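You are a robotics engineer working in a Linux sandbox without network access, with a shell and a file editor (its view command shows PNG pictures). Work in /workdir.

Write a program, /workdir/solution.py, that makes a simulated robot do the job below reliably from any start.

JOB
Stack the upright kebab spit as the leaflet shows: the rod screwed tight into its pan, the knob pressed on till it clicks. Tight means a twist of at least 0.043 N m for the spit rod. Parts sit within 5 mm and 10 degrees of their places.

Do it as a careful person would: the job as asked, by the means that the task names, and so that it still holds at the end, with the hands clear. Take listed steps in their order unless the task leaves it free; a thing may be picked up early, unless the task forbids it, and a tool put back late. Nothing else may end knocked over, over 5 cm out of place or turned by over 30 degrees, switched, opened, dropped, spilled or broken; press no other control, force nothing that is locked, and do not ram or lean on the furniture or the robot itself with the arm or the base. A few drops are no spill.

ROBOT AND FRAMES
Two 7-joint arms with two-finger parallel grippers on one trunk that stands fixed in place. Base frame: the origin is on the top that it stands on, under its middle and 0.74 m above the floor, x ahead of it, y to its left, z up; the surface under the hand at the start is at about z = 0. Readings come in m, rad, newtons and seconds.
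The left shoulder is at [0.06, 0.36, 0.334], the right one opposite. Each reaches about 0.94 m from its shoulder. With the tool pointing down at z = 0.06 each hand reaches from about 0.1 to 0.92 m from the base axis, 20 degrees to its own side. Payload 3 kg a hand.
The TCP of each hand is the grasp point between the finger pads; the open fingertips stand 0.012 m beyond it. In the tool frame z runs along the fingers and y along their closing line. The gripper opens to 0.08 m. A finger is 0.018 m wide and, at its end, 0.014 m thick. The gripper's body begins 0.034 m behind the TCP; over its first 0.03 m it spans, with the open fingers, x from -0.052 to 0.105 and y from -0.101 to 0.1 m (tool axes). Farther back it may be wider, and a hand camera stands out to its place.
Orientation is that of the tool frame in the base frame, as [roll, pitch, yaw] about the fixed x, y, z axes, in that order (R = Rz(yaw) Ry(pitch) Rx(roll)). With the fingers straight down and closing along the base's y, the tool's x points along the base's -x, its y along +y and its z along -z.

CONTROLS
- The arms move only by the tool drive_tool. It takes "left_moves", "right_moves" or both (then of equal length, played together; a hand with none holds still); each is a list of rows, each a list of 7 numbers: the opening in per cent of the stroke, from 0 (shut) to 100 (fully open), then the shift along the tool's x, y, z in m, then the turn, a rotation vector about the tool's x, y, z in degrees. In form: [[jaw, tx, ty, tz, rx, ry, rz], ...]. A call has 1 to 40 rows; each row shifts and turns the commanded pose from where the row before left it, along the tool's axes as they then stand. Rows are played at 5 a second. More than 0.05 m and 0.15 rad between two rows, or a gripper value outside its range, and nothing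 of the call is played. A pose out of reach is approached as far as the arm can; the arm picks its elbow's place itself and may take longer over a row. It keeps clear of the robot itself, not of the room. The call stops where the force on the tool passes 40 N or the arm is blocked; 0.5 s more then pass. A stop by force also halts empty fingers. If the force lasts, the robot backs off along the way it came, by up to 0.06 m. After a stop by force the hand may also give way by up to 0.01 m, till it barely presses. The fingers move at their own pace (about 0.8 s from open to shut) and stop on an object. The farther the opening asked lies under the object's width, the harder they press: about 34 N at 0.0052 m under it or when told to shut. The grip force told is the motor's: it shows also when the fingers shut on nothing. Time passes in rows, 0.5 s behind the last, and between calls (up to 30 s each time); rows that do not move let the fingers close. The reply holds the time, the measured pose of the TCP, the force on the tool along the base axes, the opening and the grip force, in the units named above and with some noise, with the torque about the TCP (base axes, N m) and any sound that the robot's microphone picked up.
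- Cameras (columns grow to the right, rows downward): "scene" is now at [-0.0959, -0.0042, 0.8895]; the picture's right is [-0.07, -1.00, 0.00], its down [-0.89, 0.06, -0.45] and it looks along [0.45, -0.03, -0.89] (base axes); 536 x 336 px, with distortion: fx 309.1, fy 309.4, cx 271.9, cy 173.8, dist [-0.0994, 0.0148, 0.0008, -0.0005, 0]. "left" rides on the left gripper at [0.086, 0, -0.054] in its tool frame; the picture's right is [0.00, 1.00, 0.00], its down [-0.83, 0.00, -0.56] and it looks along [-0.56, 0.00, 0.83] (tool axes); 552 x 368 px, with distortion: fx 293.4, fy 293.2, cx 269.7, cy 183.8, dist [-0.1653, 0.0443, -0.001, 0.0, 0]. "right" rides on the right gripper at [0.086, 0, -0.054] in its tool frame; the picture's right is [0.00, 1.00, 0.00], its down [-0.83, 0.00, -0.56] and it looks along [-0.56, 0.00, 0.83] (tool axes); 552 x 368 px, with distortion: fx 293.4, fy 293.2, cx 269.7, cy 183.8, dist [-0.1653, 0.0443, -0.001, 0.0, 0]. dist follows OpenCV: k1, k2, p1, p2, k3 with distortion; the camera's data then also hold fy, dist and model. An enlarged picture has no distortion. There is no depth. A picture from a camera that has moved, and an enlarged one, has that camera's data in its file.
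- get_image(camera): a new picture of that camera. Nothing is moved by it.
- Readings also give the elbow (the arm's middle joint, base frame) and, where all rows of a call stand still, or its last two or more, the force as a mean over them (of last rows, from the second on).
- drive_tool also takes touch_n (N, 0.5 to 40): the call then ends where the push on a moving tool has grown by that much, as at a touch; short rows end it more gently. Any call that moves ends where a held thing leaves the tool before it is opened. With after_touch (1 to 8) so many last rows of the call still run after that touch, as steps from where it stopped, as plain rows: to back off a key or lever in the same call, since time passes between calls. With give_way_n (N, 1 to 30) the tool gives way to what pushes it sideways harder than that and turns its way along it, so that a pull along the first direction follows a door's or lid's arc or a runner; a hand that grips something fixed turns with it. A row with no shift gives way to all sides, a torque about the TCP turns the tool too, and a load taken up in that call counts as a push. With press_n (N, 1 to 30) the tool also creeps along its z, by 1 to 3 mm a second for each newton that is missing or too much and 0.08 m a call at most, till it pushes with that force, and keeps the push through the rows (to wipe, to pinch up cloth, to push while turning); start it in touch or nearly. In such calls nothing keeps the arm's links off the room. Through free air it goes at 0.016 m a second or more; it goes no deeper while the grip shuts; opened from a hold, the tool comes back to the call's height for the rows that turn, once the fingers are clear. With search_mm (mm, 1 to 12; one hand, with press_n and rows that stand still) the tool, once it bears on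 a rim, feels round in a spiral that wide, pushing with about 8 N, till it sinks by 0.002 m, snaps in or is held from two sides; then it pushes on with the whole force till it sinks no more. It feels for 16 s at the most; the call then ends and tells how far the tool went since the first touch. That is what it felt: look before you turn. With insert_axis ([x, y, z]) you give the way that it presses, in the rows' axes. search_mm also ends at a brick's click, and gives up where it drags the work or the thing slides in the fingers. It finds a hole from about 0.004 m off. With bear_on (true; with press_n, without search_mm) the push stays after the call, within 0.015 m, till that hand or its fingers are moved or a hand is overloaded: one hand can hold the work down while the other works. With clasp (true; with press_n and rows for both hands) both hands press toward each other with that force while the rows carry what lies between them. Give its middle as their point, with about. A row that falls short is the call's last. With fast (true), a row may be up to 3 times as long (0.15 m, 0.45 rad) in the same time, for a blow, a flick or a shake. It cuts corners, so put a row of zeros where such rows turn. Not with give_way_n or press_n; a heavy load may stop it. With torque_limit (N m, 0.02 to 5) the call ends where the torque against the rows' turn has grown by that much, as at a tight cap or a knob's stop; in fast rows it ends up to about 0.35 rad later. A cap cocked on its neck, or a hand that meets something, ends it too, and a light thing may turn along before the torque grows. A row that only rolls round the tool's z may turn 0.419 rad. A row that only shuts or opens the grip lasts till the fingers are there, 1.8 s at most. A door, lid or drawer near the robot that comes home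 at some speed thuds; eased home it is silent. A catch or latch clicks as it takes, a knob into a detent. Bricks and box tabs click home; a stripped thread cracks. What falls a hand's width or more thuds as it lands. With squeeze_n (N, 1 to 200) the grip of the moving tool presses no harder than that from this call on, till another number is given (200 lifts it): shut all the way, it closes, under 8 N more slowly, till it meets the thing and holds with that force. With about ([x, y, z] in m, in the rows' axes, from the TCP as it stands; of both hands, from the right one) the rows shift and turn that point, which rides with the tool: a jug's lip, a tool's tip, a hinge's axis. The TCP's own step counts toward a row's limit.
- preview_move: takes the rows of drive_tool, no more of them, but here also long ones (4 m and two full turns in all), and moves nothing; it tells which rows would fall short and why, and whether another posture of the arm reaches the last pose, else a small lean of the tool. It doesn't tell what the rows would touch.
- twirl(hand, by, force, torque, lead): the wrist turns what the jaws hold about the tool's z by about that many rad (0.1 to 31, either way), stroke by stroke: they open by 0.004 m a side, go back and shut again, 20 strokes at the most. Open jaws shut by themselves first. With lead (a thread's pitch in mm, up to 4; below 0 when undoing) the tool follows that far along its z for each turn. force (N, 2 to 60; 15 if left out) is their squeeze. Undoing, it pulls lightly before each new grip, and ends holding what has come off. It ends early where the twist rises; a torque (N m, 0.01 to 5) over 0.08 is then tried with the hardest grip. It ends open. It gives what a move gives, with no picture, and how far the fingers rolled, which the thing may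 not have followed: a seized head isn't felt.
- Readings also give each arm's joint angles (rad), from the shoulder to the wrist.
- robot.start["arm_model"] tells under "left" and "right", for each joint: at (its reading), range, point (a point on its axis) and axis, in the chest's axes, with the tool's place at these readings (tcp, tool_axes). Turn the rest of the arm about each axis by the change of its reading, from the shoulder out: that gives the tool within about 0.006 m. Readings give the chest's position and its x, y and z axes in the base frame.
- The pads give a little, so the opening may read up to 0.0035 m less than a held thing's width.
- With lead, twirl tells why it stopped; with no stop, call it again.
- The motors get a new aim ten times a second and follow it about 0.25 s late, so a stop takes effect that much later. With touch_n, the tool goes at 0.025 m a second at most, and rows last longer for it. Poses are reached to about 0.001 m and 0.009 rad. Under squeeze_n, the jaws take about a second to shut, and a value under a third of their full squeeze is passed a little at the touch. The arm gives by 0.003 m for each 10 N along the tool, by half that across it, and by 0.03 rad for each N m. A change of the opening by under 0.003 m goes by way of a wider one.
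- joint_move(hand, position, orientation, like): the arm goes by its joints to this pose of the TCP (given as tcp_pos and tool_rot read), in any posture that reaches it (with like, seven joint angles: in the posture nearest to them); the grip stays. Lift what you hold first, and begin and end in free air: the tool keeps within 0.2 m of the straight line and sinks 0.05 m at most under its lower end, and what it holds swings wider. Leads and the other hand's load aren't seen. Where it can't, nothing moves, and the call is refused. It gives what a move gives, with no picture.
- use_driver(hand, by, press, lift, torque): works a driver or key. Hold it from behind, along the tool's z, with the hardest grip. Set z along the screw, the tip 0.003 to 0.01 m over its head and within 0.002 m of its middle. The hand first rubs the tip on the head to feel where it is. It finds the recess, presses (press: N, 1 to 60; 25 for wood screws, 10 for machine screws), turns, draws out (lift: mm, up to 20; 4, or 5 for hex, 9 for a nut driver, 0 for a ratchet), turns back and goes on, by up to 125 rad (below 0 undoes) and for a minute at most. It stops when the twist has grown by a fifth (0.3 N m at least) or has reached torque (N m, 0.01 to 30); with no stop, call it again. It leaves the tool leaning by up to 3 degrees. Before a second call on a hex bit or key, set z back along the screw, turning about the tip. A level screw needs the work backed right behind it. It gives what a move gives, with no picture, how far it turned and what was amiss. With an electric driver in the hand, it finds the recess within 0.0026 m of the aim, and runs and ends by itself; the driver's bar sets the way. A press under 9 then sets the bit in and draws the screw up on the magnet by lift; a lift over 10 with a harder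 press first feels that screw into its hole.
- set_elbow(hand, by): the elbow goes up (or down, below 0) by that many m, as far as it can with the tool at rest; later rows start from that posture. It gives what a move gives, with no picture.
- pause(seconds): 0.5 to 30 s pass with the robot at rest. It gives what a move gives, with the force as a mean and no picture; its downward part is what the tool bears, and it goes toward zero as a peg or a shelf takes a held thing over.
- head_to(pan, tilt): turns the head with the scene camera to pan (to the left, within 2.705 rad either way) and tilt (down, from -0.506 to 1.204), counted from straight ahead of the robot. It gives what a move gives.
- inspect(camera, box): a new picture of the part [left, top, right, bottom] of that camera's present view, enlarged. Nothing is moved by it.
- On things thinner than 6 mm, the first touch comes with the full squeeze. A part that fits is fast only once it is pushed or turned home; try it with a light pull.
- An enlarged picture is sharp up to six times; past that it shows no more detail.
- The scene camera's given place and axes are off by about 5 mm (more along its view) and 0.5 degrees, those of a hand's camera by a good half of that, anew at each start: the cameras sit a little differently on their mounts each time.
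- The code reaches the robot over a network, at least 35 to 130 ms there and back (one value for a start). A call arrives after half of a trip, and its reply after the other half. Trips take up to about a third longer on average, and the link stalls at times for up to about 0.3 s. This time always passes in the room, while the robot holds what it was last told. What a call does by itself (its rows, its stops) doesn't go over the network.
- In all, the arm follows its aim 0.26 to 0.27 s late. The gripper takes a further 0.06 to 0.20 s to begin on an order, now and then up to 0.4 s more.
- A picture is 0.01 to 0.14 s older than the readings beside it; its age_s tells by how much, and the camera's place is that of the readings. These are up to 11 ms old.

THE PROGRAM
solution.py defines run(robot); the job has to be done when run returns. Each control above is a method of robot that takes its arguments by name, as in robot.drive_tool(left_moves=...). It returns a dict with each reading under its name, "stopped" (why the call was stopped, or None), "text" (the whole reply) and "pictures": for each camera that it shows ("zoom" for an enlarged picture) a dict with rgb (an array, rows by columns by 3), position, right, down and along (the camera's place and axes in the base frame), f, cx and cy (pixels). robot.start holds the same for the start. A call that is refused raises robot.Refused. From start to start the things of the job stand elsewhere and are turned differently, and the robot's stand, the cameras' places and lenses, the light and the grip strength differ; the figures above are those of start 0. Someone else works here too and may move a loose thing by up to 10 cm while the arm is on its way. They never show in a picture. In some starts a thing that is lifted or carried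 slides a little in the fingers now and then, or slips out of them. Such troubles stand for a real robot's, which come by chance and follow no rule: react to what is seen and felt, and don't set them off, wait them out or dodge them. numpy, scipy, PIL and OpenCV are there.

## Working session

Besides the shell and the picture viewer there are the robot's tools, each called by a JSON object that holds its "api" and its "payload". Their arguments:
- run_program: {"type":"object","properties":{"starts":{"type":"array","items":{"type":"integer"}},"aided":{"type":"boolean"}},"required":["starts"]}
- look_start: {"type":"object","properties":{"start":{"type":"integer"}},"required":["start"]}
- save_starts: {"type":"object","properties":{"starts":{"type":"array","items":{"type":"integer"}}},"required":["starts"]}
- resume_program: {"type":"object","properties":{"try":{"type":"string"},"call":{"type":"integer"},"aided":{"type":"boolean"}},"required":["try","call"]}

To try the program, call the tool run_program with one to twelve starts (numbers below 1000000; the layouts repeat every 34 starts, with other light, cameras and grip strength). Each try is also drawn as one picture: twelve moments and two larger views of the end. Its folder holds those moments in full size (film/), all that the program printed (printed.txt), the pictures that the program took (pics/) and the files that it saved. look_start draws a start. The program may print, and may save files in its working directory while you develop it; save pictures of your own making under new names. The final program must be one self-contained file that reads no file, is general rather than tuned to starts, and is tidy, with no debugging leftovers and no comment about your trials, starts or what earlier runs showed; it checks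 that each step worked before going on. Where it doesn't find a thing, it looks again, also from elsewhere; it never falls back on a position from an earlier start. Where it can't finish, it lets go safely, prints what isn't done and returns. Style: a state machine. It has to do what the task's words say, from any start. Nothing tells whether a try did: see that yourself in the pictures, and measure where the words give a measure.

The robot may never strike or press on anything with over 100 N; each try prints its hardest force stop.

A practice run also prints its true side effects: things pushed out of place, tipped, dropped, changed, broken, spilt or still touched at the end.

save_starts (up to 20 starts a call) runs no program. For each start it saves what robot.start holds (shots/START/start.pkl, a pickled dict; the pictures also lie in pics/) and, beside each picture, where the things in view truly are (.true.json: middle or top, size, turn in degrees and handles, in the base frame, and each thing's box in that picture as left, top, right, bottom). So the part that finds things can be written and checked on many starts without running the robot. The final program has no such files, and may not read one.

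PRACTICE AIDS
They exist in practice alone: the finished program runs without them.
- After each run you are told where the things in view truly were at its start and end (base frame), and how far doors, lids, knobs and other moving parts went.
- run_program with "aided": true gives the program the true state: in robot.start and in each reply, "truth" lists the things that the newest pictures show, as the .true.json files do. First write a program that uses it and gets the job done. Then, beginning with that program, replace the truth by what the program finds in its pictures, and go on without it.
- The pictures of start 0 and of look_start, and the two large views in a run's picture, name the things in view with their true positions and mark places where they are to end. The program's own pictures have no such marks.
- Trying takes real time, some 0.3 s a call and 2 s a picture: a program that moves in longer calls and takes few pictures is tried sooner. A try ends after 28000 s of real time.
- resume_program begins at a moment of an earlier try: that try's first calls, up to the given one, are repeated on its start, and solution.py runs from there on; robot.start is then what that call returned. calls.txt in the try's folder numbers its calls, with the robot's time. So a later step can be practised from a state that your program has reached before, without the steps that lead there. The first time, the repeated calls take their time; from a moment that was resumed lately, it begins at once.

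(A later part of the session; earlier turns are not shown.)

```bash
cd /workdir && ls && wc -l src/* && cat build.sh
```

```text
__pycache__
brief.py
build.sh
dev_col.py
dev_drop.py
dev_force.py
dev_grip.py
dev_hinge.py
dev_log.py
dev_mast.py
dev_peek.py
dev_push.py
dev_relay.py
dev_resume.py
dev_rod.py
dev_sill.py
dev_slip.py
dev_stub.py
dev_survey.py
ds.py
ex1.py
ex10.py
ex11.py
ex2.py
ex3.py
ex4.py
ex5.py
ex6.py
ex7.py
ex8.py
ex9.py
exlib.py
layouts.pkl
mont.py
offjob.py
pics
rodlib.py
runs
shapefit.py
shots
solution.py
src
start0
sub.py
t1.py
t10.py
t11.py
t12.py
t13.py
t14.py
t15.py
t16.py
t17.py
t18.py
t19.py
t2.py
t20.py
t21.py
t22.py
t23.py
t24.py
t25.py
t26.py
t27.py
t28.py
t29.py
t3.py
t30.py
t31.py
t32.py
t33.py
t34.py
t35.py
t36.py
t37.py
t38.py
t39.py
t4.py
t40.py
t41.py
t42.py
t43.py
t44.py
t45.py
t46.py
t47.py
t48.py
t49.py
t5.py
t50.py
t51.py
t52.py
t53.py
t54.py
t55.py
t56.py
t57.py
t58.py
t59.py
t6.py
t60.py
t61.py
t62.py
t63.py
t64.py
t65.py
t66.py
t67.py
t68.py
t69.py
t7.py
t70.py
t71.py
t72.py
t73.py
t74.py
t75.py
t76.py
t77.py
t78.py
t79.py
t8.py
t80.py
t81.py
t82.py
t83.py
t84.py
tmp
  157 src/a_head.py
   88 src/b_view.py
  260 src/c_plan.py
  108 src/d_see.py
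  269 src/d_shape.py
   99 src/e_arm.py
  741 src/f_job.py
 1722 total
#!/bin/bash
# usage: build.sh [extra files...]
cd /workdir && cat src/[a-f]_*.py "$@" > solution.py && python3 -m py_compile solution.py && wc -l solution.py
```

```bash
cd /workdir && cat src/a_*.py src/c_plan.py
```

```text
"""Stack the kebab spit: screw the rod into its pan, thread the slices on it, click the knob on."""
import contextlib
import itertools
import math
import re
from dataclasses import dataclass

import cv2
import numpy as np
from scipy.ndimage import gaussian_filter1d, uniform_filter1d
from scipy.optimize import least_squares
from scipy.spatial.transform import Rotation

UP = np.array([0.0, 0.0, 1.0])

# The leaflet's steps after the pan, and each thing's radius and height.
STEPS = ("rod", "onion", "patty", "tomato", "patty", "zucchini", "patty", "lemon", "knob")
SHAPES = {"onion": (0.028, 0.014), "patty": (0.028, 0.018), "tomato": (0.027, 0.012), "zucchini": (0.024, 0.013),
          "lemon": (0.025, 0.012), "knob": (0.013, 0.03), "rod": (0.004, 0.138), "pan": (0.088, 0.02),
          "holder": (0.036, 0.04)}
SLICES = ("onion", "patty", "tomato", "zucchini", "lemon")
BOARD_TOP = 0.008
HUB_TOP = 0.02
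ROD_FOOT_IN_HOLDER, ROD_FOOT_LOOSE, ROD_FOOT_TIGHT = 0.006, 0.015, 0.009
SPIT_SHOULDER = 0.13
SPIT_TOP = ROD_FOOT_TIGHT + SHAPES["rod"][1]
KNOB_FOOT_HOME = 0.13


class Retry(Exception):
    """A step did not work. The state machine goes on from the state given, or else from its recovery."""

    def __init__(self, reason, state=None):
        super().__init__(reason)
        self.state = state


# ---------------------------------------------------------------- geometry

def turn(axis, angle):
    """Rotation matrices about x, y or z for an array of angles."""
    angle = np.asarray(angle, float)
    i = "xyz".index(axis)
    j, k = (i + 1) % 3, (i + 2) % 3
    m = np.zeros(angle.shape + (3, 3))
    m[..., i, i] = 1
    m[..., j, j] = m[..., k, k] = np.cos(angle)
    m[..., k, j] = np.sin(angle)
    m[..., j, k] = -np.sin(angle)
    return m


def apply(m, v):
    return np.einsum("...ij,...j->...i", m, v)


def transposed(m):
    return np.swapaxes(m, -1, -2)


def unit(v):
    return v / (np.linalg.norm(v, axis=-1, keepdims=True) + 1e-12)


def angle_between(a, b):
    return math.acos(float(np.clip(unit(a) @ unit(b), -1, 1)))


def swing(a, b):
    """The smallest rotation that takes direction a to direction b."""
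    return Rotation.from_rotvec(unit(np.cross(a, b)) * angle_between(a, b)).as_matrix()


def pointing_down(yaw, lean=0.0):
    """Tool rotation with the hand camera looking towards yaw and the fingers leaning that way too."""
    return turn("z", yaw) @ np.diag([-1.0, 1.0, -1.0]) @ turn("y", -np.asarray(lean))


@dataclass(eq=False)
class Part:
    """A thing: its middle and its axes, of which z runs from its foot to its top."""
    kind: str
    centre: np.ndarray
    frame: np.ndarray

    @classmethod
    def standing(cls, kind, place, foot=0.0, yaw=0.0):
        return cls(kind, np.array([place[0], place[1], foot + SHAPES[kind][1] / 2]), turn("z", yaw))

    @property
    def axis(self):
        return self.frame[:, 2]

    @property
    def radius(self):
        return SHAPES[self.kind][0]

    @property
    def height(self):
        return SHAPES[self.kind][1]

    @property
    def fallen(self):
        return bool(self.axis[2] < 0.5)

    @property
    def fallen_rod(self):
        return self.kind == "rod" and self.fallen

    @property
    def standing_rod(self):
        return self.kind == "rod" and not self.fallen

    @property
    def heading(self):
        """The direction that the top leans to, seen from above."""
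        return math.atan2(self.axis[1], self.axis[0])

    def at(self, height):
        """The point on the axis that far above the foot."""
        return self.centre + self.axis * (height - self.height / 2)

    def abreast(self, point):
        """The point on the axis that is nearest to this one."""
        return self.centre + self.axis * ((point - self.centre) @ self.axis)

    def place(self, points):
        """Where points lie that are given in the thing's own axes, from the middle of its foot."""
        return self.at(0) + points @ self.frame.T

    def distance(self, other):
        """How far the other thing is, seen from above."""
        return math.dist(self.centre[:2], other.centre[:2])

    def moved(self, change):
        return Part(self.kind, self.centre + change[:3], Rotation.from_rotvec(change[3:6]).as_matrix() @ self.frame)

    def swung(self, pivot, axis):
        """The thing turned about the pivot till it has that axis."""
        spin = swing(self.axis, axis)
        return Part(self.kind, pivot + spin @ (self.centre - pivot), spin @ self.frame)

    def into(self, position, rotation):
        return Part(self.kind, rotation.T @ (self.centre - position), rotation.T @ self.frame)

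    def out_of(self, position, rotation):
        return Part(self.kind, position + rotation @ self.centre, rotation @ self.frame)

    def post(self):
        """An upright cylinder (x, y, radius, top) round the thing."""
        level = math.hypot(*self.axis[:2])
        return (*self.centre[:2], self.radius + level * self.height / 2,
                self.centre[2] + abs(self.axis[2]) * self.height / 2 + level * self.radius)

    def balls(self):
        count = math.ceil(self.height / max(self.radius, 0.012))
        return [(*self.at(self.height * (i + 0.5) / count), self.radius + 0.003) for i in range(count)]


# ---------------------------------------------------------------- arms and room

UPPER_ARM = np.array([0.0825, 0.0, 0.316])
FOREARM = np.array([-0.0825, 0.0, 0.384])
WRIST_TO_TCP = np.array([-0.088, 0.0, 0.207])
REST = np.array([0.0, -0.55, 0.0, 1.5, 0.0, 1.3, 0.0])
STROKE = 0.08
FINGERTIP = 0.012
PALM = 0.034
COLUMN = 0.107

# Balls (x, y, z, radius) that cover each link, from the foot to the hand, in the link's own frame.
LINK_BALLS = [
    [(-0.09, 0, -0.28, 0.085), (-0.01, 0, -0.27, 0.08)],
    [(0, -0.074, 0, 0.056), (0, -0.03, 0, 0.058), (0, -0.03, -0.065, 0.058), (0, 0, -0.12, 0.058),
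     (0, 0, -0.18, 0.058)],
    [(0, 0.03, 0, 0.058), (0, 0.074, 0, 0.056), (0, 0.03, 0.065, 0.058), (0, 0, 0.12, 0.058), (0, 0, 0.17, 0.058)],
    [(0, 0, 0.215, 0.058), (0.02, 0.015, 0.26, 0.058), (0.0825, 0.06, 0.316, 0.054), (0.0825, 0.02, 0.316, 0.056)],
    [(0, -0.02, 0, 0.056), (0, -0.06, 0, 0.054), (-0.06, -0.015, 0.055, 0.058), (-0.0825, 0, 0.1, 0.058),
     (-0.0825, 0, 0.159, 0.056)],
    [(0, 0.04, -0.18, 0.048), (0, 0.075, -0.125, 0.04), (0, 0.088, -0.065, 0.04), (0, 0.035, 0, 0.054),
     (0, 0.08, 0, 0.052)],
    [(0, -0.01, 0, 0.05), (-0.088, 0, -0.035, 0.048), (-0.088, 0, 0.015, 0.048), (-0.04, 0, -0.02, 0.05)],
    [(0, 0, -0.135, 0.047), (0.088, 0, -0.064, 0.025), (0.055, 0, -0.09, 0.022), (-0.032, 0, -0.064, 0.022)]
    + [(0, y, z, r) for y in (-0.078, -0.04, 0, 0.04, 0.078) for z, r in ((-0.058, 0.025), (-0.088, 0.031))],
]
FLANGE_BALLS = [(0, y, -0.125, 0.03) for y in (-0.06, 0.06)]
FINGER_BALLS = [(0, y, z, 0.014) for y in (-0.047, 0, 0.047) for z in (0, -0.022)]
# Balls that cover the head's mast: its foot, the plate above that, the head and the pole.
MAST_BALLS = np.array([(0, 0, 0.022, 0.056), (0.059, -0.011, 0.099, 0.021), (0.059, 0.011, 0.099, 0.021),
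                       (0.03, 0, 0.099, 0.03), (-0.055, 0, 0.105, 0.045), (-0.12, 0, 0.9, 0.11)]
                      + [(-0.13 * s, 0, 0.09 + 0.72 * s, 0.036) for s in np.linspace(0, 1, 15)])


class Chain:
    """Kinematics of one arm. Every method takes arrays of postures."""

    def __init__(self, model, chest):
        self.signs = np.where(np.arange(7) % 2, 1.0, np.sign(model["axis"][0][2]))
        self.shoulder = np.add(chest, model["point"][0])
        self.low, self.high = np.array(model["range"]).T

    def frames(self, q):
        q = np.asarray(q, float) * self.signs
        rots = [np.broadcast_to(np.eye(3), q.shape[:-1] + (3, 3))]
        for i, axis in enumerate("zyzyzyz"):
            rots.append(rots[-1] @ turn(axis, q[..., i]))
        elbow = self.shoulder + rots[3] @ UPPER_ARM
        wrist = elbow + rots[4] @ FOREARM
        shoulder = np.broadcast_to(self.shoulder, elbow.shape)
        return [shoulder] * 4 + [elbow, wrist, wrist, wrist + rots[6] @ WRIST_TO_TCP], rots

    def pose(self, q):
        origins, rots = self.frames(q)
        return origins[7], rots[7]

    def balls(self, q, extra=()):
        """Centres, radii and link numbers of the arm's balls; the extra ones ride on the tool as link 8."""
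        origins, rots = self.frames(q)
        groups = [np.reshape(g, (-1, 4)) for g in LINK_BALLS + [FLANGE_BALLS + list(extra)]]
        centres = [o[..., None, :] + g[:, :3] @ transposed(r)
                   for o, r, g in zip(origins + origins[7:], rots + rots[7:], groups)]
        links = np.repeat(np.arange(9), [len(g) for g in groups])
        return np.concatenate(centres, -2), np.concatenate(groups)[:, 3], links

    def solve(self, position, rotation, q7, branch):
        """Postures for tool poses, given the last joint and one of four branches; NaN where there is none."""
        q7 = q7 * self.signs[6]
        r6 = rotation @ turn("z", -q7)
        wrist = position - self.shoulder - r6 @ WRIST_TO_TCP
        a, b = np.linalg.norm(UPPER_ARM), np.linalg.norm(FOREARM)
        straight = math.atan2(UPPER_ARM[0], UPPER_ARM[2]) - math.atan2(FOREARM[0], FOREARM[2])
        with np.errstate(invalid="ignore"):
            q4 = straight + np.arccos(((wrist ** 2).sum(-1) - a * a - b * b) / (2 * a * b))
            v4 = -(turn("y", -q4) @ UPPER_ARM + FOREARM)
            v6 = -apply(transposed(r6), wrist)
            q5 = np.arcsin(-v6[..., 1] / v4[..., 0])
        q5 = np.where(branch % 2, np.sign(q5) * np.pi - q5, q5)
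        q6 = np.arctan2(v4[..., 0] * np.cos(q5), v4[..., 2]) - np.arctan2(v6[..., 0], v6[..., 2])
        q6 = (q6 + 1.5) % (2 * np.pi) - 1.5
        r3 = r6 @ turn("y", -q6) @ turn("z", -q5) @ turn("y", -q4)
        sign = np.where(branch // 2, -1.0, 1.0)
        q1 = np.arctan2(sign * r3[..., 1, 2], sign * r3[..., 0, 2])
        q2 = sign * np.arccos(np.clip(r3[..., 2, 2], -1, 1))
        q3 = np.arctan2(sign * r3[..., 2, 1], -sign * r3[..., 2, 0])
        return np.stack(np.broadcast_arrays(q1, q2, q3, q4, q5, q6, q7), -1) * self.signs

    def slack(self, q):
        """How far the joints are from their ends and the elbow from being stretched."""
        return np.nan_to_num(np.minimum(np.minimum(q - self.low, self.high - q).min(-1), (q[..., 3] - 0.6) / 2), nan=-1)

    def nearest(self, position, rotation, q):
        """The posture for a tool pose that lies nearest to q, or None."""
        q7 = q[6] + np.linspace(-0.6, 0.6, 81)
        options = self.solve(position, rotation, q7[:, None], np.arange(4)).reshape(-1, 7)
        options = options[self.slack(options) > 0.04]
        if not len(options):
            return None
        return options[np.argmin(np.linalg.norm(options - q, axis=1) + 0.02 / self.slack(options))]


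def ball_gap(centres, radii, other_centres, other_radii):
    """The least distance between two sets of balls."""
    squares = ((centres ** 2).sum(-1)[..., None] + (other_centres ** 2).sum(-1)[..., None, :]
               - 2 * centres @ transposed(other_centres))
    return (np.sqrt(np.maximum(squares, 0)) - radii[:, None] - other_radii).min((-1, -2))


class Room:
    """What the arms have to keep clear of. The defaults are the narrowest room, for use before the survey."""
    SILL = 0.03
    LEAFLET_DEPTH, LEAFLET_HEIGHT = 0.2, 0.27
    LEAFLET_FACE = unit(np.array([-0.265, 0.0, 0.14]))

    def __init__(self, side_wall=0.52, back_wall=0.7, leaflet_front=0.47, leaflet_sides=(-0.3, 0.4)):
        self.side_wall, self.back_wall = side_wall, back_wall
        self.leaflet_front, self.leaflet_sides = leaflet_front, leaflet_sides

    def to_leaflet(self, x, y, z):
        ahead = x - self.leaflet_front
        return np.max([ahead * self.LEAFLET_FACE[0] + z * self.LEAFLET_FACE[2], z - self.LEAFLET_HEIGHT,
                       self.leaflet_sides[0] - y, y - self.leaflet_sides[1], ahead - self.LEAFLET_DEPTH], 0)

    def hides(self, eye, points):
        """Which points lie in or behind the leaflet or a wall."""
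        rays = points + np.linspace(0, 0.3, 7)[:, None, None, None] * unit(eye - points)
        return ((self.to_leaflet(*np.moveaxis(rays, -1, 0)).min(0) < 0.004)
                | (points[..., 0] > self.back_wall) | (points[..., 1] > self.side_wall))

    def gap(self, centres, radii, links, posts):
        """The least distance from the arm's balls to the walls, the leaflet, the table and the posts on it."""
        x, y, z = np.moveaxis(centres, -1, 0)
        sill = self.SILL * np.clip((z + radii - 0.1) / 0.05, 0, 1) * np.clip((0.32 - z + radii) / 0.05, 0, 1)
        gaps = [self.side_wall - sill - y, self.back_wall - sill - x, self.to_leaflet(x, y, z),
                z - np.where(links >= 7, 0.014, 0.06)]
        for px, py, radius, top in posts:
            gaps.append(np.hypot(np.maximum(np.hypot(x - px, y - py) - radius, 0), np.maximum(z - top, 0)))
        return np.where(links >= 3, np.min(gaps, 0) - radii, np.inf).min(-1)


class Planner:
    """Chooses postures and paths for one arm among upright posts (x, y, radius, top) and the other arm's balls."""
    TIGHT, ROOMY = 0.006, (0.03, 0.018, 0.01)

    def __init__(self, chain, room, posts, other_balls):
        self.chain, self.room, self.posts = chain, room, posts
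        self.fixed = (np.concatenate([other_balls[0], MAST_BALLS[:, :3]]),
                      np.concatenate([other_balls[1] + 0.012, MAST_BALLS[:, 3] + 0.003]))
        self.random = np.random.default_rng(0)

    def gap(self, centres, radii, links):
        """The least distance from balls of this arm to the room, the mast, the other arm and both arms' columns."""
        moving = links >= 2
        gaps = [self.room.gap(centres, radii, links, self.posts),
                ball_gap(centres[..., moving, :], radii[moving], *self.fixed)]
        for side, first_link in ((1, 5), (-1, 3)):
            offset = centres - self.chain.shoulder * [1, side, 1]
            to_column = np.hypot(np.hypot(offset[..., 0], offset[..., 1]), np.maximum(offset[..., 2] + 0.03, 0))
            gaps.append((to_column - radii - COLUMN)[..., (links >= first_link) & (links < 8)].min(-1))
        return np.min(gaps, 0)

    def clearance(self, q, extra=()):
        centres, radii, links = self.chain.balls(q, extra)
        gap = self.gap(centres, radii, links)
        for outer, inner in ((links >= 6, links <= 2), (links == 5, links <= 1), (links >= 7, np.isin(links, (3, 4)))):
            own = ball_gap(centres[..., outer, :], radii[outer], centres[..., inner, :], radii[inner])
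            gap = np.minimum(gap, 2 * (own - 0.012))
        return gap

    def postures(self, positions, rotations, costs, near, extra=(), pull=0.25):
        """Yields (cost, pose number, posture) for the tool poses given, the best first, one posture for each pose."""
        hand = np.array(LINK_BALLS[7] + FLANGE_BALLS + list(extra))
        links = np.where(np.arange(len(hand)) < len(LINK_BALLS[7]), 7, 8)
        room = self.gap(positions[:, None] + hand[:, :3] @ transposed(rotations), hand[:, 3], links)
        number = np.flatnonzero((room > self.TIGHT) & np.isfinite(costs))
        q7 = np.arange(self.chain.low[6] + 0.1, self.chain.high[6] - 0.1, 0.1)
        q = self.chain.solve(positions[number, None, None], rotations[number, None, None], q7[:, None], np.arange(4))
        number, q = np.repeat(number, 4 * len(q7)), q.reshape(-1, 7)
        usable = self.chain.slack(q) > 0.06
        q, number = q[usable], number[usable]
        cost = (costs[number] + 0.1 / self.chain.slack(q) + 0.35 * q[:, 4] ** 2 + 0.2 * q[:, 2] ** 2
                + pull * np.linalg.norm(q - near, axis=1))
        order = np.argsort(cost + 0.02 / np.minimum(room[number], 0.06))
        seen = set()
        for first in range(0, len(order), 1000):
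            batch = order[first:first + 1000]
            gap = self.clearance(q[batch], extra)
            batch, gap = batch[gap > self.TIGHT], gap[gap > self.TIGHT]
            total = cost[batch] + 0.02 / np.minimum(gap, 0.06)
            for i in np.argsort(total):
                if number[batch[i]] not in seen:
                    seen.add(number[batch[i]])
                    yield total[i], number[batch[i]], q[batch[i]]

    def follow(self, q, shift, extra=()):
        """The posture that a straight shift of the tool leads to from q, or None if the way is not clear."""
        position, rotation = self.chain.pose(q)
        steps = math.ceil(np.linalg.norm(shift) / 0.015)
        for i in range(1, steps + 1):
            after = self.chain.nearest(position + shift * i / steps, rotation, q)
            if after is None or np.abs(after - q).max() > 0.3 or self.clearance(after, extra) < self.TIGHT:
                return None
            q = after
        return q

    def path(self, start, goal, extra=()):
        """Postures that lead from start to goal in straight joint moves, with as much room as can be had; or None."""
        for roomy in self.ROOMY:
            routes = list(itertools.islice(self.routes(start, goal, extra, roomy), 6))
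            if routes:
                return self.in_legs(min(routes, key=lambda r: (np.linalg.norm(np.diff(r, axis=0), axis=1) + 0.3).sum()))
        return None

    def routes(self, start, goal, extra, roomy):
        """Yields routes that keep that much room, except near their ends. Grows a tree from either end."""
        ends = np.array([start, goal])
        end_gaps = self.clearance(ends, extra) - 0.004

        def advance(a, b):
            q = np.linspace(a, b, 2 + int(np.abs(b - a).max() / 0.04))
            needed = (end_gaps + 0.03 * np.linalg.norm(q[:, None] - ends, axis=-1)).min(-1)
            blocked = np.flatnonzero(self.clearance(q, extra) < np.minimum(needed, roomy))
            return q[blocked[0] * 2 // 3] if len(blocked) else b

        def grow(tree, aim):
            route = min(tree, key=lambda r: np.abs(r[-1] - aim).sum())
            tree.append(route + [advance(route[-1], aim)])
            return tree[-1]

        def shortened(route):
            if len(route) < 3:
                return route
            far = next(k for k in range(len(route) - 1, 0, -1) if k == 1 or advance(route[0], route[k]) is route[k])
            return route[:1] + shortened(route[far:])

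        if advance(start, goal) is goal:
            yield [start, goal]
            return
        trees = [[start]], [[goal]]
        for i in range(900):
            aim = self.random.dirichlet([1, 1, 0.5]) @ [start, goal, REST]
            aim = np.clip(aim + self.random.normal(0, 0.2 + i / 900, 7), self.chain.low + 0.1, self.chain.high - 0.1)
            aim[3] = max(aim[3], 0.8)
            one = grow(trees[i % 2], aim)
            other = grow(trees[1 - i % 2], one[-1])
            if other[-1] is one[-1]:
                yield shortened((one + other[-2::-1])[::-1 if i % 2 else 1])

    def in_legs(self, route):
        """Cuts a route into legs along which the tool stays near a straight line."""
        legs = []
        for a, b in zip(route, route[1:]):
            places = self.chain.pose(np.linspace(a, b, 9))[0]
            bow = np.linalg.norm(places - np.linspace(places[0], places[-1], 9), axis=1).max()
            sink = min(places[0, 2], places[-1, 2]) - places[:, 2].min()
            split = bow > 0.08 or sink > 0.02 or np.abs(b - a).max() > 2.0
            legs += self.in_legs([a, (a + b) / 2, b]) if split else [b]
        return legs
```

```bash
cd /workdir && cat src/b_view.py src/d_see.py src/e_arm.py
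```

```text
# ---------------------------------------------------------------- pictures

# The range of hue (degrees) and of saturation that each kind of surface shows, in log colour ratios.
PAINTS = {"onion": (-100, -10, 0.05, 2), "onion skin": (-60, -12, 0.28, 2),
          "tomato": (6, 40, 0.42, 3), "tomato skin": (2, 45, 0.76, 3),
          "zucchini": (78, 175, 0.07, 3), "zucchini skin": (108, 175, 0.25, 3),
          "lemon": (68, 97, 0.1, 3), "lemon skin": (68, 95, 0.6, 3),
          "patty": (9, 30, 0.22, 0.72), "knob": (28, 47, 0.2, 0.7), "holder": (46, 64, 0.16, 0.6),
          "table": (-165, -115, 0.1, 0.6)}
# The most saturation and lightness that each kind of grey surface shows.
GREYS = {"pan": (0.1, 95), "paper": (0.1, 300), "rod": (0.2, 300)}
SRGB_OFFSET = 14


def within(value, low, high, softness):
    return np.clip(np.minimum(value - low, high - value) / softness + 0.5, 0, 1)


def stands_out(middle, left, right):
    """How clearly a grey value is lighter than those on both its sides, from 0 to 1."""
    return np.clip((middle - np.maximum(left, right)) / (0.3 * middle + 1), 0, 1)


def paint(kind, colours):
    """How well white-balanced colours suit that kind of surface, from 0 to 1."""
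    red, green = np.moveaxis(-np.diff(np.log(colours + 5)), -1, 0)
    saturation = np.hypot(red, green)
    if kind in GREYS:
        most, lightest = GREYS[kind]
        return within(saturation, -1, most, 0.4 * most) * within(colours.max(-1), -99, lightest, 20)
    hue_low, hue_high, low, high = PAINTS[kind]
    return within(np.degrees(np.arctan2(green, red)), hue_low, hue_high, 4) * within(saturation, low, high, 0.05)


def white_balance(picture):
    """The gains that turn a picture's light surfaces, which are mostly white or grey, neutral."""
    colours = picture["rgb"].reshape(-1, 3).astype(np.float32)
    logs = np.log(colours[(colours.min(1) > np.median(colours)) & (colours.max(1) < 250)] + SRGB_OFFSET)
    tints = logs - logs.mean(1, keepdims=True)
    cast = np.median(tints, 0)
    for _ in range(3):
        cast = np.median(tints[np.linalg.norm(tints - cast, axis=1) < 0.12], 0)
    return np.exp(-cast)


class View:
    """A picture and the camera that took it; for a hand camera also the tool's pose and the mount's error."""

    def __init__(self, picture, gains, tool=None, mount_error=np.zeros(6)):
        self.picture, self.gains, self.tool = picture, gains, tool
        balanced = np.maximum((picture["rgb"].astype(np.float32) + SRGB_OFFSET) * gains - SRGB_OFFSET, 0)
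        self.image = cv2.GaussianBlur(balanced, (0, 0), 0.7)
        self.size = np.array(self.image.shape[1::-1])
        self.focus = np.array([picture["f"], picture.get("fy", picture["f"])])
        self.centre = np.array([picture["cx"], picture["cy"]])
        self.dist = picture.get("dist")
        self.mount(mount_error)

    def mount(self, error):
        """Places the camera, with its mount shifted and turned by the error in the tool's axes."""
        self.mount_error = error
        frame = np.eye(3) if self.tool is None else self.tool[1]
        self.position = self.picture["position"] + frame @ error[:3]
        self.axes = Rotation.from_rotvec(frame @ error[3:]).apply([self.picture[k] for k in ("right", "down", "along")])

    def project(self, points):
        local = (points - self.position) @ self.axes.T
        flat = local[..., :2] / np.maximum(local[..., 2:], 1e-3)
        if self.dist is not None:
            k1, k2, p1, p2, k3 = self.dist
            x, y = np.moveaxis(flat, -1, 0)
            r = np.minimum(x * x + y * y, 2.0)
            gain = 1 + r * (k1 + r * (k2 + r * k3))
            flat = np.stack([x * gain + 2 * p1 * x * y + p2 * (r + 2 * x * x),
                             y * gain + 2 * p2 * x * y + p1 * (r + 2 * y * y)], -1)
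        return flat * self.focus + self.centre

    def inside(self, pixels):
        return ((pixels >= 0) & (pixels <= self.size - 1)).all(-1)

    def metres_per_pixel(self, point):
        return float((point - self.position) @ self.axes[2]) / self.focus[0]

    def sample(self, pixels):
        """The colours at a two-dimensional array of pixels."""
        return cv2.remap(self.image, pixels.astype(np.float32), None, cv2.INTER_LINEAR, borderMode=cv2.BORDER_REPLICATE)


# ---------------------------------------------------------------- finding things

CELL = 0.002
WORK_AREA = np.array([[0.0, -0.54], [0.7, 0.64]])
LEAFLET_WIDTH = 0.42


def tile_boxes(view):
    """Boxes of a third of the picture's width that together cover the working area."""
    corners = view.project(np.array([[x, y, 0.0] for x in (0.0, 0.3, 0.68) for y in (-0.5, 0.0, 0.58)]))
    low, high = np.maximum(corners.min(0), 0), np.minimum(corners.max(0), view.size)
    size = view.size // 3
    starts = [np.linspace(a, b - s, math.ceil((b - a - 6) / (s - 6))).astype(int) for a, b, s in zip(low, high, size)]
    return [[int(u), int(v), int(u + size[0]), int(v + size[1])] for u in starts[0] for v in starts[1]]


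class Map:
    """A level piece of the room as some views show it, seen from above."""

    def __init__(self, views, low, high, height, hides=None):
        xs, ys = (np.arange(a, b, CELL) for a, b in zip(low, high))
        self.points = np.stack(np.meshgrid(xs, ys, [height], indexing="ij"), -1)[:, :, 0]
        colours, count = 0, 0
        for view in views:
            pixels = view.project(self.points)
            colours, count = colours + view.sample(pixels) * view.inside(pixels)[..., None], count + view.inside(pixels)
        self.colours = colours / np.maximum(count, 1)[..., None]
        self.seen = count > 0
        if hides:
            self.seen &= ~hides(views[0].position, self.points)

    def paint(self, kind):
        return (paint(kind, self.colours) * self.seen).astype(np.float32)

    def share(self, kind, inner, outer):
        """For each place, how much of a ring round it has that kind's colour."""
        reach = math.ceil(outer / CELL)
        ring = within(CELL * np.hypot(*np.mgrid[-reach:reach + 1, -reach:reach + 1]), inner, outer, CELL)
        return cv2.filter2D(self.paint(kind), -1, ring / ring.sum(), borderType=cv2.BORDER_CONSTANT)

    def blobs(self, kind, least):
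        """(score, x, y) of the places where that kind's colour fills a disc of its size and no more, the best first."""
        radius = SHAPES[kind][0]
        score = self.share(kind, 0.007 if kind in SLICES else -1, radius - 0.001)
        score -= 2 * self.share(kind, radius + 0.01, radius + 0.022)
        if f"{kind} skin" in PAINTS:
            score *= 0.4 + 0.8 * np.minimum(self.share(f"{kind} skin", radius - 0.006, radius + 0.008) / 0.08, 1)
        if kind == "tomato":
            score -= 0.6 * self.share("patty", 0.007, radius - 0.003)
        found = []
        while score.max() > least:
            best = np.unravel_index(score.argmax(), score.shape)
            found.append((float(score[best]), *self.points[best][:2]))
            score[np.linalg.norm(self.points - self.points[best], axis=-1) < 1.6 * radius] = 0
        return found

    def bare_places(self):
        """Places a few centimetres apart, and how much of the ground round each is bare table."""
        return self.points[::20, ::20].reshape(-1, 3), self.share("table", -1, 0.07)[::20, ::20].ravel()

    def find_rod(self):
        """(score, rod) for the clearest grey line of the rod's length that is lighter than both its sides."""
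        grey, steel = cv2.blur(self.colours.min(-1).astype(np.float32), (2, 2)), self.paint("rod")
        cells = CELL * np.moveaxis(np.mgrid[-55:56, -55:56], 0, -1)
        found = []
        for yaw in np.radians(np.arange(0, 180, 4)):
            frame = turn("z", yaw) @ turn("y", np.pi / 2)
            aside = np.round(0.009 / CELL * frame[:2, 1]).astype(int)
            ridge = steel * stands_out(grey, np.roll(grey, aside, (0, 1)), np.roll(grey, -aside, (0, 1)))
            along, line = np.abs(cells @ frame[:2, 2]), np.abs(cells @ frame[:2, 1]) < 0.0016
            on, beyond = line & (along < 0.052), line & (along > 0.085) & (along < 0.11)
            score = cv2.filter2D(ridge, -1, on / on.sum() - beyond / beyond.sum())
            middle = self.points[np.unravel_index(score.argmax(), score.shape)]
            found.append((float(score.max()), Part("rod", middle, frame)))
        return max(found, key=lambda f: f[0])


def read_room(view):
    """The walls, where the table's colour ends, and the leaflet, a band of paper with table before and beside it."""
    plan = Map([view], (0.2, -0.6), (0.9, 0.9), 0.0)
    xs, ys = plan.points[:, 0, 0], plan.points[0, :, 1]
    table = cv2.blur(plan.paint("table"), (3, 3))
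    side_wall = ys[np.flatnonzero(table.mean(0) > 0.2)[-1]]
    back_wall = xs[np.flatnonzero(table.mean(1) > 0.1)[-1]]
    ahead, aside = CELL * np.mgrid[-25:26, -125:126]
    sheet = (ahead >= 0) & (np.abs(aside) < LEAFLET_WIDTH / 2)
    before = (ahead < 0) & (ahead > -0.015) & (np.abs(aside) < LEAFLET_WIDTH / 2)
    beside = (ahead >= 0) & (ahead < 0.02) & (np.abs(aside) > LEAFLET_WIDTH / 2) & (np.abs(aside) < 0.23)
    pattern = 2 * sheet / sheet.sum() - before / before.sum() - beside / beside.sum()
    score = cv2.filter2D(plan.paint("paper") - table, -1, pattern)
    score[(xs < 0.4) | (xs > back_wall - 0.12)] = -9
    front, middle, _ = plan.points[np.unravel_index(score.argmax(), score.shape)]
    return Room(side_wall - 0.008, back_wall - 0.008, front - 0.008,
                (middle - LEAFLET_WIDTH / 2 - 0.008, middle + LEAFLET_WIDTH / 2 + 0.008))


def find_things(views, hides, kinds, area=WORK_AREA, least=0.4):
    """The things of those kinds that the views show, the clearest first, each with its score."""
    plan = Map(views, *area, 0.014, hides)
    things = []
    blobs = [(*blob, kind) for kind in kinds for blob in plan.blobs(kind, least)]
    for score, x, y, kind in sorted(blobs, reverse=True):
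        part = Part.standing(kind, (x, y), BOARD_TOP / 2 * (kind in SLICES))
        if all(part.distance(other) > 0.7 * (part.radius + other.radius) for _, other in things):
            things.append((score, part))
    return things


# ---------------------------------------------------------------- the robot

class Link:
    """Calls the robot, and keeps its latest readings and the last sound that it heard."""

    def __init__(self, robot):
        self.robot, self.readings, self.sound = robot, dict(robot.start), None

    def call(self, control, **arguments):
        try:
            reply = getattr(self.robot, control)(**arguments)
        except self.robot.Refused as refusal:
            raise Retry(f"{control} was refused: {refusal}") from None
        self.readings.update(reply)
        self.sound = ([self.sound] + re.findall(r"\w+", str(reply.get("heard") or "")))[-1]
        return reply


class Arm:
    """One arm with its gripper and its camera."""

    def __init__(self, link, name):
        self.link, self.name = link, name
        self.chain = Chain(link.readings["arm_model"][name], link.readings["chest position"])
        picture = link.readings["pictures"][name]
        self.lens = View(picture, white_balance(picture), self.pose)
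        self.mount_error, self.calibrated = np.zeros(6), False
        self.jaw = 100.0

    def read(self, what):
        return np.array(self.link.readings[f"{self.name}_{what}"], float)

    @property
    def pose(self):
        return self.read("tcp_pos"), Rotation.from_euler("xyz", self.read("tool_rot")).as_matrix()

    @property
    def posture(self):
        return self.read("joint angles")

    def camera(self):
        """The camera's place and line of sight in the tool's axes."""
        position, rotation = self.lens.tool
        return rotation.T @ (self.lens.position - position), rotation.T @ self.lens.axes[2]

    def drive(self, steps, **options):
        rows = [[self.jaw, *map(float, step)] for step in steps]
        return self.link.call("drive_tool", **{f"{self.name}_moves": rows}, **options)

    def move(self, position, rotation=None, step=0.015, **options):
        """Moves the tool along a straight line. Tells whether something stopped it."""
        start, frame = self.pose
        spin = Rotation.from_matrix(frame.T @ (frame if rotation is None else rotation)).as_rotvec()
        count = min(38, 1 + int(max(np.linalg.norm(position - start) / step, np.linalg.norm(spin) / 0.08)))
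        frames = frame @ Rotation.from_rotvec(np.outer(np.arange(count) / count, spin)).as_matrix()
        steps = [[*(f.T @ (position - start) / count), *np.degrees(spin / count)] for f in frames]
        return self.drive(steps + [np.zeros(6)] * 2, **options)["stopped"]

    def shift(self, offset, **options):
        return self.move(self.pose[0] + offset, **options)

    def go(self, q, splits=3):
        """Moves by the joints. Where the robot refuses, goes by halves, and drives the last short stretch."""
        position, rotation = self.chain.pose(q)
        try:
            return self.link.call("joint_move", hand=self.name, position=position.tolist(), like=q.tolist(),
                                  orientation=Rotation.from_matrix(rotation).as_euler("xyz").tolist())["stopped"]
        except Retry:
            if np.abs(q - self.posture).max() < 0.4:
                return self.move(position, rotation)
            if not splits:
                raise
        return self.go((q + self.posture) / 2, splits - 1) or self.go(q, splits - 1)

    def open(self, width=STROKE):
        self.jaw = 100 * min(width / STROKE, 1.0)
        self.drive([np.zeros(6)])

    def shut(self, force):
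        self.jaw = 0.0
        self.drive([np.zeros(6)], squeeze_n=force)

    def holds(self, part):
        return self.jaw == 0 and 1.7 * part.radius - 0.002 < self.read("width") < 2 * part.radius + 0.003

    def look(self, point=None, radius=None):
        """A picture from the hand camera: enlarged round a point, or else the whole view."""
        if point is None:
            picture = self.link.call("get_image", camera=self.name)["pictures"][self.name]
            return View(picture, self.lens.gains, self.pose, self.mount_error)
        (position, rotation), (first_position, first_rotation) = self.pose, self.lens.tool
        point = first_position + first_rotation @ rotation.T @ (point - position)
        half = self.lens.size * min(radius / abs(self.lens.metres_per_pixel(point)) / self.lens.size[1], 0.5)
        middle = np.clip(self.lens.project(point), half, self.lens.size - half)
        box = [int(v) for v in (*(middle - half), *(middle + half))]
        picture = self.link.call("inspect", camera=self.name, box=box)["pictures"]["zoom"]
        return View(picture, self.lens.gains, self.pose, self.mount_error)
```

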